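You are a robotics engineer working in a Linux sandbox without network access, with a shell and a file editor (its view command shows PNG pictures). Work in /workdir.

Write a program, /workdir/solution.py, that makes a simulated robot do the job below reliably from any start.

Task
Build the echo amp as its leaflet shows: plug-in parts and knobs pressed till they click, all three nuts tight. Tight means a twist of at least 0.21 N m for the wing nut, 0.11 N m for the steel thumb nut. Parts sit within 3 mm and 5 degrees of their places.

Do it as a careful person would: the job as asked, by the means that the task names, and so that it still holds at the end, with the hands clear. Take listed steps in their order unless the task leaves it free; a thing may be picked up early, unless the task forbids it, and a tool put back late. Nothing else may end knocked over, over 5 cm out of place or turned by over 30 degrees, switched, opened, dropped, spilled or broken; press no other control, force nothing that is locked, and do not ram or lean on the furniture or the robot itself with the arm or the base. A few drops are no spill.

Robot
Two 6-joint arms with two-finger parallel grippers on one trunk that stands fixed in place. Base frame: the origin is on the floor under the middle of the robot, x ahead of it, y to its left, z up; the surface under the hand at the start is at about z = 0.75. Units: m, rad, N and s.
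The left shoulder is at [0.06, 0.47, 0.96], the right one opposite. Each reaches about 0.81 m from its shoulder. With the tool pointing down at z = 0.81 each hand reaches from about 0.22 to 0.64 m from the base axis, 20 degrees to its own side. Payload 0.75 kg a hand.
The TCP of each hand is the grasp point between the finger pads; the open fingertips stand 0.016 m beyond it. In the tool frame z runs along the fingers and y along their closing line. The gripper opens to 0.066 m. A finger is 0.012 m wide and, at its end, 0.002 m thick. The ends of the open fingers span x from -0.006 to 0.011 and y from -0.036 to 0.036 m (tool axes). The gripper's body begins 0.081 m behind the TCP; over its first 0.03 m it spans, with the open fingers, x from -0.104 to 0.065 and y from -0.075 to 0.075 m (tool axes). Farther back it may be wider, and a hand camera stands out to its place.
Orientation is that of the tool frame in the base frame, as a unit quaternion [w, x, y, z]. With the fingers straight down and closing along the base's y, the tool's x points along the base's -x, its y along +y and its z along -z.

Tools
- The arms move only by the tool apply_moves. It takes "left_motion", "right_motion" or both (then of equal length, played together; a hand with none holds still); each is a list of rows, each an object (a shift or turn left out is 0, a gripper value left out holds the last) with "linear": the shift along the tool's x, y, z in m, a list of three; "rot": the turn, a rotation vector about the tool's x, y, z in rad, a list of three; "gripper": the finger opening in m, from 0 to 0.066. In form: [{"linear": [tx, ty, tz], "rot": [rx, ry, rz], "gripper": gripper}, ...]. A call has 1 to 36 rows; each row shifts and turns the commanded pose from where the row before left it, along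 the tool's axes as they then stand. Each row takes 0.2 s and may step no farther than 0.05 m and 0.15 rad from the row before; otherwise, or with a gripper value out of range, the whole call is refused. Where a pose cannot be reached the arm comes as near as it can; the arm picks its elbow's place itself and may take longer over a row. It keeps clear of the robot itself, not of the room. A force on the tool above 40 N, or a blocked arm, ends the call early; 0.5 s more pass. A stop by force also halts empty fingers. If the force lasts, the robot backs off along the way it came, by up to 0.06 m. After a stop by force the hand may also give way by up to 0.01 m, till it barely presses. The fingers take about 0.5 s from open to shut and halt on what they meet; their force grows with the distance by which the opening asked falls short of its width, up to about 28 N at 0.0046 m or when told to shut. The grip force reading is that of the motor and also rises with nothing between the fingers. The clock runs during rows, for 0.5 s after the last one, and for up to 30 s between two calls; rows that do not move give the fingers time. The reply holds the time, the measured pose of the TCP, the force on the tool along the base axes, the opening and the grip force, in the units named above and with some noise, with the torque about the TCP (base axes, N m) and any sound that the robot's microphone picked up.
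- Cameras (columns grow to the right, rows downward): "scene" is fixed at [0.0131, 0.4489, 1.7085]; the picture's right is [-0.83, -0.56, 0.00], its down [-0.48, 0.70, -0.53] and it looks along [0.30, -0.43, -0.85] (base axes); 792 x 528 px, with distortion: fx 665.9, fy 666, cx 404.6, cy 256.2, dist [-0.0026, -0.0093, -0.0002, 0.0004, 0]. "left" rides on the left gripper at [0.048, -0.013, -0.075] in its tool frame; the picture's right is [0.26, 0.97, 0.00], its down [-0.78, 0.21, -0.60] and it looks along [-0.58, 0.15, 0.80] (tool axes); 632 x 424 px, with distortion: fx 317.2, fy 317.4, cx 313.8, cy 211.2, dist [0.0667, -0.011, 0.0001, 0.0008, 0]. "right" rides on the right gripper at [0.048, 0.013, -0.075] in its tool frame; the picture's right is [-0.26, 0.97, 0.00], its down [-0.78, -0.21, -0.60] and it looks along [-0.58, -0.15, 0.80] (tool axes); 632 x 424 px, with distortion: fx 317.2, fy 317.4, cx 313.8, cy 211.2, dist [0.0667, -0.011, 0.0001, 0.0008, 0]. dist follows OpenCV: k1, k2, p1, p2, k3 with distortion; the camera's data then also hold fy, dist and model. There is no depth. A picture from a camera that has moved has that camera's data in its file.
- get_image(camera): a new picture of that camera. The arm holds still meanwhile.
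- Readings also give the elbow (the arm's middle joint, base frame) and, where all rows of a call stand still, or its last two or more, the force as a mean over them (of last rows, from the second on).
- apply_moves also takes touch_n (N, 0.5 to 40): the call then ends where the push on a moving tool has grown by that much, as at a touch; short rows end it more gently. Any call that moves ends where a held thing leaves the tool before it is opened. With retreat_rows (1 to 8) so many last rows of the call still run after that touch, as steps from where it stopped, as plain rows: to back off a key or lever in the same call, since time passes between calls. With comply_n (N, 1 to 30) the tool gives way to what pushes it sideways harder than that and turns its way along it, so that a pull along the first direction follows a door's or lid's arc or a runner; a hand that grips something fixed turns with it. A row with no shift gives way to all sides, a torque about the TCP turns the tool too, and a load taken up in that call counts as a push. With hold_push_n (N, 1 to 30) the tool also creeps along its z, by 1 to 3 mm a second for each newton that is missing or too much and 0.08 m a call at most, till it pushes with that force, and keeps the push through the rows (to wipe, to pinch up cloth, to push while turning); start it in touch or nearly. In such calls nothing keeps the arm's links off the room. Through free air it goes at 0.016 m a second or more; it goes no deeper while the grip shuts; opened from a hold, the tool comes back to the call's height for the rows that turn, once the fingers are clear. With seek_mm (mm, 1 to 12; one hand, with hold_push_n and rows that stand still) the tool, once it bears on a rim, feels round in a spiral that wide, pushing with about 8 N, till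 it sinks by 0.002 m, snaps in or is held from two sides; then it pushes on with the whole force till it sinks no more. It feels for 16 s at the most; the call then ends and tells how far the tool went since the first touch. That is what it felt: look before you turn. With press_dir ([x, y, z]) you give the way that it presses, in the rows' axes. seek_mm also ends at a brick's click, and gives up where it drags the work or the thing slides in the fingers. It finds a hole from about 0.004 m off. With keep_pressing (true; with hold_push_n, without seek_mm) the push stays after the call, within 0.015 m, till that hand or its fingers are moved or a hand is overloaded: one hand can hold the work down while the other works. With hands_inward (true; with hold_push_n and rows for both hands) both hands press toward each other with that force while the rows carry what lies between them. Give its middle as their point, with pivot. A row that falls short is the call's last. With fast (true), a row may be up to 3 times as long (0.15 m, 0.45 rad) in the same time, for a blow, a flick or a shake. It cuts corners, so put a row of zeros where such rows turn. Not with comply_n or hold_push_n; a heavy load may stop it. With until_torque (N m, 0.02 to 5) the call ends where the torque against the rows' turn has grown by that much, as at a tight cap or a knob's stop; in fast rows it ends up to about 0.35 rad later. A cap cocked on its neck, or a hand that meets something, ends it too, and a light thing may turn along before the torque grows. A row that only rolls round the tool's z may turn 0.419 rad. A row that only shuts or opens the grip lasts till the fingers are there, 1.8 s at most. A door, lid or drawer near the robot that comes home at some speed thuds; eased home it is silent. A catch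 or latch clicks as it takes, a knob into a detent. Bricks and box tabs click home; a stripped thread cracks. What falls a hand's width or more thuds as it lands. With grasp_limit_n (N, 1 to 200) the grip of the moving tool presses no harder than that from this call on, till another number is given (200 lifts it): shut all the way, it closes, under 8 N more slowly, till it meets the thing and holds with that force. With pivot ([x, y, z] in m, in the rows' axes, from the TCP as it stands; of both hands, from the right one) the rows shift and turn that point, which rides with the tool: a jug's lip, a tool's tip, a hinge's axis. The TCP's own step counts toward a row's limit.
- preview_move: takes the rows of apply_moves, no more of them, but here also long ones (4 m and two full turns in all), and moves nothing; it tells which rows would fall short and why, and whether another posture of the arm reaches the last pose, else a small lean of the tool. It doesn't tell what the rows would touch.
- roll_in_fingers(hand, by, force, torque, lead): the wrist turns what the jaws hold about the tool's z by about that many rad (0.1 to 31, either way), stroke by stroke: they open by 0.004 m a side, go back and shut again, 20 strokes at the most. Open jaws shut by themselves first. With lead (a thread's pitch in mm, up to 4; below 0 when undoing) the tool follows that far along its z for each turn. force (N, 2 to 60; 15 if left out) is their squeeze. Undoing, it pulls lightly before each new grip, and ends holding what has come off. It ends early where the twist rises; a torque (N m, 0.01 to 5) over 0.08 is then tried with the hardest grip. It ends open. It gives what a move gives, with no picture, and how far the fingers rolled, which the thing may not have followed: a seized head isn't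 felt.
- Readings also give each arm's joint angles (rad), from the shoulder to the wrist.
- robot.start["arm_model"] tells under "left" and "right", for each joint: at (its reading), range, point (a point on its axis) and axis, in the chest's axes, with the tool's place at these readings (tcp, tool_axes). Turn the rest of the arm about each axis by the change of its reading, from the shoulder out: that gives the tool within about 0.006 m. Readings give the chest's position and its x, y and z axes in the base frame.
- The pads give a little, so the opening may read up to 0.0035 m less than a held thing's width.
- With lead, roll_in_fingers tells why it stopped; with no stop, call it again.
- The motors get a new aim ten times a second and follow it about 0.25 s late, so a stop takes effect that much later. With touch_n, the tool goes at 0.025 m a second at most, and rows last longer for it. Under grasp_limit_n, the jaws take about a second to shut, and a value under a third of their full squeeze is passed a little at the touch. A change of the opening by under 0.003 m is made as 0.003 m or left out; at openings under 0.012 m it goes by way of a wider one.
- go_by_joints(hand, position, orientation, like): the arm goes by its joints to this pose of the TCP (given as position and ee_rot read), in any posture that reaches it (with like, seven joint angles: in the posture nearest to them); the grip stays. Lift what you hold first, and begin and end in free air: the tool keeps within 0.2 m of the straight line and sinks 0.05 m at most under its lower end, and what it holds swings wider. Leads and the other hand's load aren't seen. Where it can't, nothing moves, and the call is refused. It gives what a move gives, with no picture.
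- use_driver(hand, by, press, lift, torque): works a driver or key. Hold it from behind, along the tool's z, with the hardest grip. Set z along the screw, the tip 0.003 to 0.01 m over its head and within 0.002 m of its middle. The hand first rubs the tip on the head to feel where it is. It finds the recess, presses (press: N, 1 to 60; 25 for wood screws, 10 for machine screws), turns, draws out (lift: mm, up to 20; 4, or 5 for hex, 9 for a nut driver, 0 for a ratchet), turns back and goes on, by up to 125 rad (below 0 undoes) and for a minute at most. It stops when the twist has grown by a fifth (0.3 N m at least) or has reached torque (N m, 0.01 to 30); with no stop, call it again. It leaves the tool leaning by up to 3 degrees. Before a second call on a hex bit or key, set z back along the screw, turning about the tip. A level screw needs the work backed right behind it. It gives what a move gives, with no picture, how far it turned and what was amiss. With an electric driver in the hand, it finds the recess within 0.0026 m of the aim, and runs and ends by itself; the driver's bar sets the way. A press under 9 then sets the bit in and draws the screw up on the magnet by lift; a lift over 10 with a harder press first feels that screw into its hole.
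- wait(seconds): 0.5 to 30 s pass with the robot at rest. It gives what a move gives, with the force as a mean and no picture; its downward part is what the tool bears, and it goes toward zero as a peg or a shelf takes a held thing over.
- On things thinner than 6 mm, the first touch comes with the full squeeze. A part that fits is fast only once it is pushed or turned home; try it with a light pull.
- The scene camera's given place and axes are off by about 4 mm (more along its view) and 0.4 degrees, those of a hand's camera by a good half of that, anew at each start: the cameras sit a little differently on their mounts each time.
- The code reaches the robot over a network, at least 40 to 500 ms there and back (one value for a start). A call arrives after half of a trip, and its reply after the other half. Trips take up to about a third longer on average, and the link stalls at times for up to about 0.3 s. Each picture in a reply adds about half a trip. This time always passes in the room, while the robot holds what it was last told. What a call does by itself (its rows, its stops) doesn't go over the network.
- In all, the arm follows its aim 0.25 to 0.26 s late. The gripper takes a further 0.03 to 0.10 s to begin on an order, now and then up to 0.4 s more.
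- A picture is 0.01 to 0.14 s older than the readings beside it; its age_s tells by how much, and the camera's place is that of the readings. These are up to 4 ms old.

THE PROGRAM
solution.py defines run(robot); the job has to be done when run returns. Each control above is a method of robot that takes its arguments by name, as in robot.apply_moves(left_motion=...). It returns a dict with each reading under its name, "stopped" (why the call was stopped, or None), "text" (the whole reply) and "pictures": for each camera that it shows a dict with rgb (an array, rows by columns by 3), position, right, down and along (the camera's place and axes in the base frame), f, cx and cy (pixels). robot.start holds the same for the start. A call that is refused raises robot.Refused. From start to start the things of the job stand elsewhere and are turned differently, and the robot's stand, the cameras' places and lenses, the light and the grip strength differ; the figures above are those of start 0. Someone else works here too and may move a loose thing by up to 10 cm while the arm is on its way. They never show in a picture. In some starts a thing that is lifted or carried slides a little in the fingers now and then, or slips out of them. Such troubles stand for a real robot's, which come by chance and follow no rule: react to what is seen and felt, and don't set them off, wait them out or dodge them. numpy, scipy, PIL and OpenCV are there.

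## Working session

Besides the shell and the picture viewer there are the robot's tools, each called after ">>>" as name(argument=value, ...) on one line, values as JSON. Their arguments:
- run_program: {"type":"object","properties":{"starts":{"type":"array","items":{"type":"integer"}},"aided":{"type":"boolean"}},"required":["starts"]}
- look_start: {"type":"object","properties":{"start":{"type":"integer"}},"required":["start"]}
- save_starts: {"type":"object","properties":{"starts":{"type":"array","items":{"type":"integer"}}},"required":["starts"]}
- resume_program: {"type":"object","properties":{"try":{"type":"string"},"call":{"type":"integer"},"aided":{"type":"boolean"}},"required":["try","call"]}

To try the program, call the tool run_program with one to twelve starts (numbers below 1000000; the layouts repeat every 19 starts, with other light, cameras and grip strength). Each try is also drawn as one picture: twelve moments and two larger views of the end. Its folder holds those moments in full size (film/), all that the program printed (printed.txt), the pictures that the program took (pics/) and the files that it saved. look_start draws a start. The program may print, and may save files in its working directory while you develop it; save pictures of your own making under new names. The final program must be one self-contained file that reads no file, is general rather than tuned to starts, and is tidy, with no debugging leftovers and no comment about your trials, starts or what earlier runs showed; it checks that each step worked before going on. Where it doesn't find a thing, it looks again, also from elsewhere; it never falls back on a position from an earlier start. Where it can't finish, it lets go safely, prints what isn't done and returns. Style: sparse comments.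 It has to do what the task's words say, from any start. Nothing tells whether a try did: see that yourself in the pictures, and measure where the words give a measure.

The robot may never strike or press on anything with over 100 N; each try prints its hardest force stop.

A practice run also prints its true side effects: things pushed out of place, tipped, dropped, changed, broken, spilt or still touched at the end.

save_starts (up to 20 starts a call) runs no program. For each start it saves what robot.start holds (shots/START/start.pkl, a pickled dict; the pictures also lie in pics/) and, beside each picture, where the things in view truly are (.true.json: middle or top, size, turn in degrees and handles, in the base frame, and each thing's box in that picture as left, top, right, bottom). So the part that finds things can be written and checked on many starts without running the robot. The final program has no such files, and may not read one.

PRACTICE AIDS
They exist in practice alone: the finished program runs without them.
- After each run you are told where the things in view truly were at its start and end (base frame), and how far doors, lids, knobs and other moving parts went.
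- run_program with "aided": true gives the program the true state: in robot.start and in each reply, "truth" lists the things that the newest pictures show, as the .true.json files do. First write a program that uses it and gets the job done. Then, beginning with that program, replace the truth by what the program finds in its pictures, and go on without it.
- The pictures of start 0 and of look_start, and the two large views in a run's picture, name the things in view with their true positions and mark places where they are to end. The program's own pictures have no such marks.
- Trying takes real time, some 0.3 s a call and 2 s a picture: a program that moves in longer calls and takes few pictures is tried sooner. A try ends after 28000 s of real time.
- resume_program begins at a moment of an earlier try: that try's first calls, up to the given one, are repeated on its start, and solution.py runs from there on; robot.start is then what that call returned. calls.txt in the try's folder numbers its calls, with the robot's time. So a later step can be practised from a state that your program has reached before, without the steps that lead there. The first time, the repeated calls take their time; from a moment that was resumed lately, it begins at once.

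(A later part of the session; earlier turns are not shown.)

View /tmp/a.png

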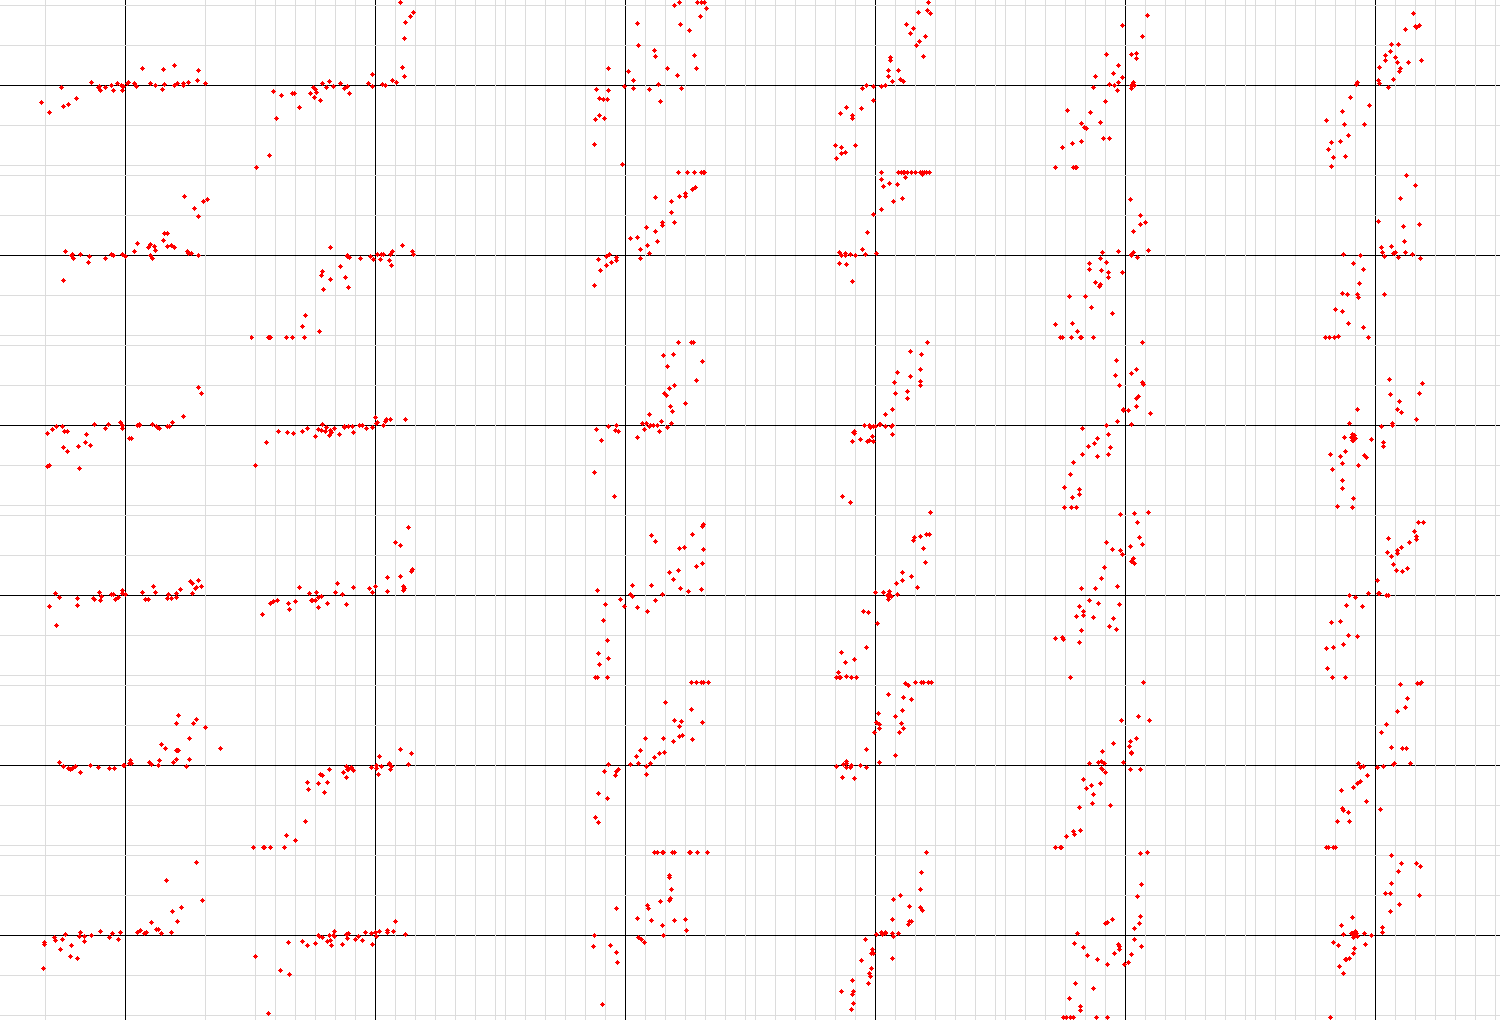

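```bash
cd /workdir; ls; ls dev dev/src runs; wc -l dev/*.py dev/src/*.py
```

```text
dev
pics
runs
shots
solution.py
start0
dev:
__pycache__
ch_poses.pkl
devmodels.py
kin.py
meas.py
par.json
sheet.py
src
t1.py
t2.py
t3.py
t4.py
t5.py

dev/src:
p1_geom.py
p3_vision.py

runs:
002_start0
003_start0
004_start0
005_start0
006_start0
007_start0
008_start0
009_start0
009_start22
  146 dev/devmodels.py
   78 dev/kin.py
   22 dev/meas.py
   13 dev/sheet.py
   20 dev/t1.py
   34 dev/t2.py
   25 dev/t3.py
   30 dev/t4.py
   51 dev/t5.py
  228 dev/src/p1_geom.py
  182 dev/src/p3_vision.py
  829 total
```

```bash
cd /workdir; cat dev/src/p1_geom.py; cat dev/src/p3_vision.py
```

```text
"""Builds the echo amp. Lengths are in mm, angles in rad, poses are 4 x 4 matrices."""
import itertools

import cv2
import numpy as np
from scipy.spatial import ConvexHull
from scipy.spatial.transform import Rotation

DEG = np.pi / 180
UP = np.array([0.0, 0.0, 1.0])
TABLE_Z = 750.0
HANDS = ("left", "right")


class Failed(Exception):
    """A step did not work out."""


# ---------------------------------------------------------------- geometry

def norm(v):
    return np.sqrt((np.asarray(v, float) ** 2).sum(-1))


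def unit(v):
    v = np.asarray(v, float)
    return v / np.maximum(norm(v), 1e-12)[..., None]


def wrap(angle, period=2 * np.pi):
    return (angle + period / 2) % period - period / 2


def turn(vector):
    return cv2.Rodrigues(np.asarray(vector, float))[0]


def turn_vector(R):
    return Rotation.from_matrix(R).as_rotvec()


def rot_x(a):
    c, s = np.cos(a), np.sin(a)
    return np.array([[1, 0, 0], [0, c, -s], [0, s, c]])


def rot_y(a):
    c, s = np.cos(a), np.sin(a)
    return np.array([[c, 0, s], [0, 1, 0], [-s, 0, c]])


def rot_z(a):
    c, s = np.cos(a), np.sin(a)
    return np.array([[c, -s, 0], [s, c, 0], [0, 0, 1]])


def skew(v):
    return np.array([[0, -v[2], v[1]], [v[2], 0, -v[0]], [-v[1], v[0], 0]])


def pose(p=(0, 0, 0), R=None):
    T = np.eye(4)
    T[:3, 3] = p
    if R is not None:
        T[:3, :3] = R
    return T


def inverse(T):
    return pose(-T[:3, :3].T @ T[:3, 3], T[:3, :3].T)


def apply(T, points):
    return np.asarray(points, float) @ T[:3, :3].T + T[:3, 3]


def shifted(T, shift):
    return pose(T[:3, 3] + shift, T[:3, :3])


def raised(T, height):
    return shifted(T, height * UP)


def nudged(T, twist):
    """T shifted by twist[:3] and turned about its own origin by twist[3:], both in outer axes."""
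    return pose(T[:3, 3] + twist[:3], turn(twist[3:]) @ T[:3, :3])


def twist_between(A, B):
    return np.r_[B[:3, 3] - A[:3, 3], turn_vector(B[:3, :3] @ A[:3, :3].T)]


def lever(origin, point):
    """Maps a twist about origin to the same twist about point."""
    A = np.eye(6)
    A[:3, 3:] = -skew(np.asarray(point) - origin)
    return A


def spread(shift, angle):
    """Covariance of a twist from deviations in mm and degrees."""
    return np.diag(np.r_[np.ones(3) * shift, np.ones(3) * angle * DEG] ** 2)


def yaw_of(T):
    return np.arctan2(T[1, 0], T[0, 0])


def tilt_of(T):
    return np.arccos(np.clip(T[2, 2], -1, 1))


class Shape:
    """A body made of convex solids, with sample points on its edges."""

    PLANES = 8

    def __init__(self, step):
        self.step = step
        self.solids, self.edges, self.drums = [], [], []

    def count(self, length):
        return max(1, int(round(length / self.step)))

    def line(self, a, b):
        a, b = np.array(a, float), np.array(b, float)
        n = self.count(norm(b - a))
        share = (np.arange(n)[:, None] + 0.7) / (n + 0.4)
        self.edges.append(np.c_[a + share * (b - a), np.tile(unit(b - a), (n, 1))])

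    def circle(self, x, y, z, r):
        a = np.linspace(0, 2 * np.pi, max(10, self.count(2 * np.pi * r)), endpoint=False)
        c, s = np.cos(a), np.sin(a)
        self.edges.append(np.c_[x + r * c, y + r * s, z + 0 * a, -s, c, 0 * a])

    def add(self, planes, corners, colour, drum=(0, 0, 1e4, 0)):
        planes = np.array(planes, float)
        planes = planes[np.arange(self.PLANES) % len(planes)]
        corners = np.array(corners, float)
        self.solids.append((planes, drum, colour, corners.min(0), corners.max(0)))

    def box(self, x, y, width, depth, z0, z1, colour, edges=True):
        low, high = (x - width / 2, y - depth / 2, z0), (x + width / 2, y + depth / 2, z1)
        planes = np.r_[np.c_[np.eye(3), high], -np.c_[np.eye(3), low]]
        corners = np.array(list(itertools.product(*zip(low, high))))
        self.add(planes, corners, colour)
        for i, bit in itertools.product(range(8), (1, 2, 4)):
            if edges and not i & bit and (z1 - z0 > 0.5 or i & 1):
                self.line(corners[i], corners[i | bit])

    def drum(self, x, y, r, z0, z1, colour, bore=0, rims=(0, 1), sides=True):
        corners = [(x - r, y - r, z0), (x + r, y + r, z1)]
        self.add([(0, 0, 1, z1), (0, 0, -1, -z0)], corners, colour, (x, y, r, bore))
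        for end in rims:
            self.circle(x, y, (z0, z1)[end], r)
        if bore:
            self.circle(x, y, z1, bore)
        if sides:
            n = self.count(z1 - z0)
            self.drums += [(x, y, z0 + (k + 0.7) / (n + 0.4) * (z1 - z0), r) for k in range(n)]

    def frame(self, x, y, width, depth, wall, z0, z1, colour):
        for s in (-1, 1):
            self.box(x + s * (width - wall) / 2, y, wall, depth, z0, z1, colour, False)
            self.box(x, y + s * (depth - wall) / 2, width, wall, z0, z1, colour, False)
        for inset, z in itertools.product((0, wall), (z0, z1)):
            ring = [(x + i * (width / 2 - inset), y + j * (depth / 2 - inset), z)
                    for i, j in ((-1, -1), (1, -1), (1, 1), (-1, 1))]
            for k in range(4):
                self.line(ring[k - 1], ring[k])
                if z == z0 and not inset:
                    self.line(ring[k], (*ring[k][:2], z1))

    def wedge(self, corners, colour):
        planes = np.unique(ConvexHull(corners).equations.round(6), axis=0)
        self.add(planes * (1, 1, 1, -1), corners, colour)

    def done(self):
        planes, drums, colours, low, high = (np.array(a, float) for a in zip(*self.solids))
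        self.planes, self.tubes, self.colours, self.lows, self.highs = planes, drums, colours, low, high
        self.centres, self.radii = (low + high) / 2, norm(high - low) / 2
        self.low, self.high = low.min(0), high.max(0)
        self.middle, self.radius = (self.low + self.high) / 2, norm(self.high - self.low) / 2
        self.edges = np.vstack(self.edges) if self.edges else np.zeros((0, 6))
        self.drums = np.array(self.drums, float).reshape(-1, 4)
        return self

    def outline(self, eye):
        """Edge points and their tangents, with the drums' silhouettes as seen from eye."""
        rows = [self.edges]
        to_eye = eye[:2] - self.drums[:, :2]
        bearing = np.arctan2(to_eye[:, 1], to_eye[:, 0])
        half = np.arccos(np.minimum(self.drums[:, 3] / np.maximum(norm(to_eye), 1e-6), 1))
        for a in (bearing - half, bearing + half):
            points = self.drums[:, :3] + self.drums[:, 3:] * np.c_[np.cos(a), np.sin(a), 0 * a]
            rows.append(np.c_[points, np.tile(UP, (len(a), 1))])
        rows = np.vstack(rows)
        return rows[:, :3], rows[:, 3:]

    def cast(self, eye, rays):
        """First hits of unit rays: which rays, how far, on which solid, with which normal."""
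        offset = self.centres - eye
        along = rays @ offset.T
        i, j = np.nonzero((offset ** 2).sum(1) - along ** 2 < self.radii ** 2)
        d, planes, rows = rays[i], self.planes[j], np.arange(len(i))
        rate = np.einsum("pkc,pc->pk", planes[..., :3], d) + 1e-12
        t = (self.planes[..., 3] - self.planes[..., :3] @ eye)[j] / rate
        entries = np.where(rate < 0, t, -np.inf)
        first = entries.argmax(1)
        enter, leave = entries[rows, first], np.where(rate > 0, t, np.inf).min(1)
        normal = planes[rows, first, :3]
        start, flat = eye[:2] - self.tubes[j, :2], d[:, :2]
        a, b = (flat ** 2).sum(1) + 1e-12, (start * flat).sum(1)
        base = b * b - a * (start ** 2).sum(1)
        outer, inner = (np.sqrt(np.maximum(base + a * self.tubes[j, k] ** 2, 0)) for k in (2, 3))
        on_side = (-b - outer) / a > enter
        enter, leave = np.maximum(enter, (-b - outer) / a), np.minimum(leave, (-b + outer) / a)
        in_bore = np.abs(enter * a + b) < inner
        enter = np.where(in_bore, (-b + inner) / a, enter)
        radial = unit(np.c_[start + enter[:, None] * flat, 0 * a])
        normal = np.where(in_bore[:, None], -radial, np.where(on_side[:, None], radial, normal))
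        hit = np.nonzero((enter < leave) & (enter > 0))[0]
        hit = hit[np.lexsort((enter[hit], i[hit]))]
        hit = hit[np.diff(i[hit], prepend=-1) > 0]
        return i[hit], enter[hit], j[hit], normal[hit]


# ---------------------------------------------------------------- seeing

class Lens:
    def __init__(self, picture):
        self.focal = np.array([picture["f"], picture.get("fy", picture["f"])], float)
        self.centre = np.array([picture["cx"], picture["cy"]], float)
        self.dist = np.array(picture.get("dist", np.zeros(5)), float)
        self.size = np.array(picture["rgb"].shape[1::-1])

    def bend(self, n):
        k1, k2, p1, p2, k3 = self.dist
        x, y = n[..., 0], n[..., 1]
        r2 = np.minimum(x * x + y * y, 3.0)
        gain = 1 + r2 * (k1 + r2 * (k2 + r2 * k3))
        return np.stack([x * gain + 2 * p1 * x * y + p2 * (r2 + 2 * x * x),
                         y * gain + 2 * p2 * x * y + p1 * (r2 + 2 * y * y)], -1)

    def project(self, points):
        return self.bend(points[..., :2] / np.maximum(points[..., 2:], 1.0)) * self.focal + self.centre

    def rays(self, pixels):
        target = (np.asarray(pixels, float) - self.centre) / self.focal
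        n = target
        for _ in range(4):
            n = n + target - self.bend(n)
        return unit(np.concatenate([n, np.ones_like(n[..., :1])], -1))

    def inside(self, pixels, margin=2):
        return ((pixels > margin) & (pixels < self.size - 1 - margin)).all(-1)


def sample(image, pixels):
    pixels = np.asarray(pixels, np.float32)
    return cv2.remap(image, pixels[..., 0], pixels[..., 1], cv2.INTER_LINEAR, borderMode=cv2.BORDER_CONSTANT)


class Fit:
    """A pose found in a picture, with what the picture alone tells about it."""

    def __init__(self, T, info=None, pull=None, share=0.0, count=0):
        self.T, self.share, self.count = T, share, count
        self.info = np.zeros((6, 6)) if info is None else info
        self.pull = np.zeros(6) if pull is None else pull


class View:
    """A picture, the pose of its camera and the bodies (shape, pose) of the hand that took it."""

    def __init__(self, picture, camera, own=()):
        self.lens, self.camera, self.own = Lens(picture), camera, list(own)
        self.image = np.asarray(picture["rgb"], np.float32)
        self.slopes = [cv2.Scharr(self.image, -1, dx, 1 - dx, scale=1 / 32) for dx in (1, 0)]

    def project(self, points):
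        return self.lens.project(apply(inverse(self.camera), points))

    def rays(self, pixels):
        return self.lens.rays(pixels) @ self.camera[:3, :3].T

    def on_level(self, pixels, z):
        rays, eye = self.rays(pixels), self.camera[:3, 3]
        return eye + rays * (z - eye[2]) / np.minimum(rays[..., 2:], -1e-3)

    def hand_bodies(self):
        return [(shape, self.camera @ T) for shape, T in self.own]

    def render(self, rays, bodies):
        """Along each ray: the distance, the index of the body (-1 for the table) and its colour."""
        eye = self.camera[:3, 3]
        depth, index = np.full(len(rays), 1e5), np.full(len(rays), -1)
        colour = np.tile(np.array(BENCH, float), (len(rays), 1))
        for k, (shape, T) in enumerate(bodies):
            offset = apply(T, shape.middle) - eye
            near = np.nonzero(offset @ offset - (rays @ offset) ** 2 < shape.radius ** 2)[0]
            if len(near):
                i, t, solid, normal = shape.cast(apply(inverse(T), eye), rays[near] @ T[:3, :3])
                front = t < depth[near[i]]
                i = near[i[front]]
                depth[i], index[i], colour[i] = t[front], k, shape.colours[solid[front]]
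                colour[i, :3] *= (0.76 + 0.24 * normal[front] @ T[2, :3])[:, None]
        return depth, index, colour

    def normals(self, points, tangents):
        pixels = self.project(points)
        step = self.project(points + 0.1 * tangents) - pixels
        return pixels, unit(step[:, ::-1] * (1, -1)), 10 * norm(step)

    def edges(self, shape, T, others, most=700):
        """The shape's visible edge points with the step in colour that is expected across them."""
        eye = self.camera[:3, 3]
        local, tangents = shape.outline(apply(inverse(T), eye))
        points = apply(T, local)
        pixels, normals, scale = self.normals(points, tangents @ T[:3, :3].T)
        lot = np.arange(len(points)) * 0.6180339887 % 1
        ahead = (points - eye) @ self.camera[:3, 2] > 20
        keep = np.nonzero(ahead & self.lens.inside(pixels) & (lot < scale * shape.step / 2.5))[0]
        bodies = [(shape, T)] + list(others) + self.hand_bodies()
        depth = self.render(unit(points[keep] - eye), bodies)[0]
        keep = keep[depth > norm(points[keep] - eye) - 0.6]
        keep = keep[np.argsort(lot[keep])[:most]]
        sides = pixels[keep] + normals[keep] * np.array([1.0, -1.0])[:, None, None]
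        depth, index, colour = self.render(self.rays(sides.reshape(-1, 2)), bodies)
        depth, index, colour = depth.reshape(2, -1), index.reshape(2, -1), colour.reshape(2, -1, 4)
        step = colour[0, :, :3] - colour[1, :, :3]
        shiny = colour[..., 3].max(0) > 0
        hidden = ((index > 0) & (depth < norm(points[keep] - eye) - 2)).any(0)
        good = (norm(step) > 8) & ~hidden
        sure = np.where(shiny | (norm(step) < 45), 0, 1)[:, None] * unit(step)
        self.kept = keep[good]
        return local[keep[good]], tangents[keep[good]], sure[good]

    def response(self, pixels, normals, sure):
        """Strength of the expected edge at pixels (edges by places by 2)."""
        slope = sum(sample(s, pixels) * n[:, None, None] for s, n in zip(self.slopes, normals.T.astype(np.float32)))
        size = np.sqrt(np.einsum("npc,npc->np", slope, slope))
        signed = np.einsum("npc,nc->np", slope, sure.astype(np.float32))
        return np.where(sure.any(1)[:, None], np.maximum(1.4 * signed - 0.4 * size, 0), size)

    def best_shift(self, pixels, normals, sure, reach):
        """The shift in the picture, within reach pixels, under which the edges match best."""
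        pick = np.arange(0, len(pixels), max(1, len(pixels) // 110))
        pixels, normals, sure = pixels[pick], normals[pick], sure[pick]
        steps = np.arange(-reach, reach + 0.1, 1.5 if reach < 25 else 2.0)
        shifts = np.stack(np.meshgrid(steps, steps), -1).reshape(-1, 2)
        shifts = shifts[norm(shifts) <= reach]
        spots = pixels[:, None] + shifts
        strength = self.response(spots, normals, sure)
        across = self.response(spots, normals[:, ::-1] * (1, -1), 0 * sure)
        strength = np.maximum(strength - 0.6 * across, 0)
        score = (strength / (strength + 8)).mean(0) * (1 - 0.1 * (norm(shifts) / reach) ** 2)
        return shifts[score.argmax()], score.max()

    def jacobian(self, points, origin):
        """How pixels move under a twist about origin."""
        local = apply(inverse(self.camera), points)
        n = local[:, :2] / local[:, 2:]
        axes = self.camera[:3, :3].T
        scale = self.lens.focal * (1 + 2 * self.lens.dist[0] * (n ** 2).sum(1, keepdims=True)) / local[:, 2:]
        by_shift = (axes[:2] - n[..., None] * axes[2]) * scale[..., None]
        return np.concatenate([by_shift, np.cross((points - origin)[:, None], by_shift)], 2)

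    def track(self, shape, prior, cov, others=(), reach=0, start=None):
        """Fits the shape's edges to the picture; cov is the covariance of a twist away from prior."""
        T = prior if start is None else start
        stiffness = np.linalg.inv(cov + spread(0.01, 0.005))
        fit = Fit(T)
        for radius in ([0] if reach else []) + [4.0, 2.5, 1.6]:
            if radius != 1.6:
                local, tangents, sure = self.edges(shape, T, others, 700 if radius == 2.5 else 300)
            if len(local) < 8:
                return Fit(T)
            points = apply(T, local)
            pixels, normals, _ = self.normals(points, tangents @ T[:3, :3].T)
            J = self.jacobian(points, T[:3, 3])
            away = twist_between(prior, T)
            if not radius:
                shift, _ = self.best_shift(pixels, normals, sure, reach)
                J = J.reshape(-1, 6) / np.sqrt(len(local))
                want = np.tile(shift, len(local)) / np.sqrt(len(local))
                T = nudged(T, np.linalg.solve(J.T @ J + stiffness, J.T @ want - stiffness @ away))
                continue
            J = np.einsum("nc,ncj->nj", normals, J)
            offsets = np.arange(-radius - 0.5, radius + 0.6, 0.5)
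            strength = self.response(pixels[:, None] + offsets[:, None] * normals[:, None], normals, sure)
            left, mid, right = strength[:, :-2], strength[:, 1:-1], strength[:, 2:]
            peaks = np.where((mid >= left) & (mid > right), mid / (mid + 8), 0)
            places = offsets[1:-1] + 0.25 * (right - left) / np.maximum(2 * mid - left - right, 1e-3)
            twist, rows = np.zeros(6), np.arange(len(local))
            for width in np.linspace(radius, 0.35 * radius, 5):
                miss = places - (J @ twist)[:, None]
                merit = peaks ** 2 / (1 + (miss / width) ** 2) ** 2
                best = merit.argmax(1)
                weight, found = 2 * merit[rows, best], np.where(peaks[rows, best] > 0, places[rows, best], 0)
                info, pull = J.T @ (J * weight[:, None]), J.T @ (weight * found)
                twist = np.linalg.solve(info + stiffness, pull - stiffness @ away)
            T = nudged(T, twist)
            matched = (np.abs(found - J @ twist) < 1.0) & (peaks[rows, best] > 0.3)
            fit = Fit(T, info, pull - info @ twist, matched.mean(), int(matched.sum()))
            fit.debug = (self.kept, pixels + normals * found[:, None], normals, weight, matched)
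        return fit
```

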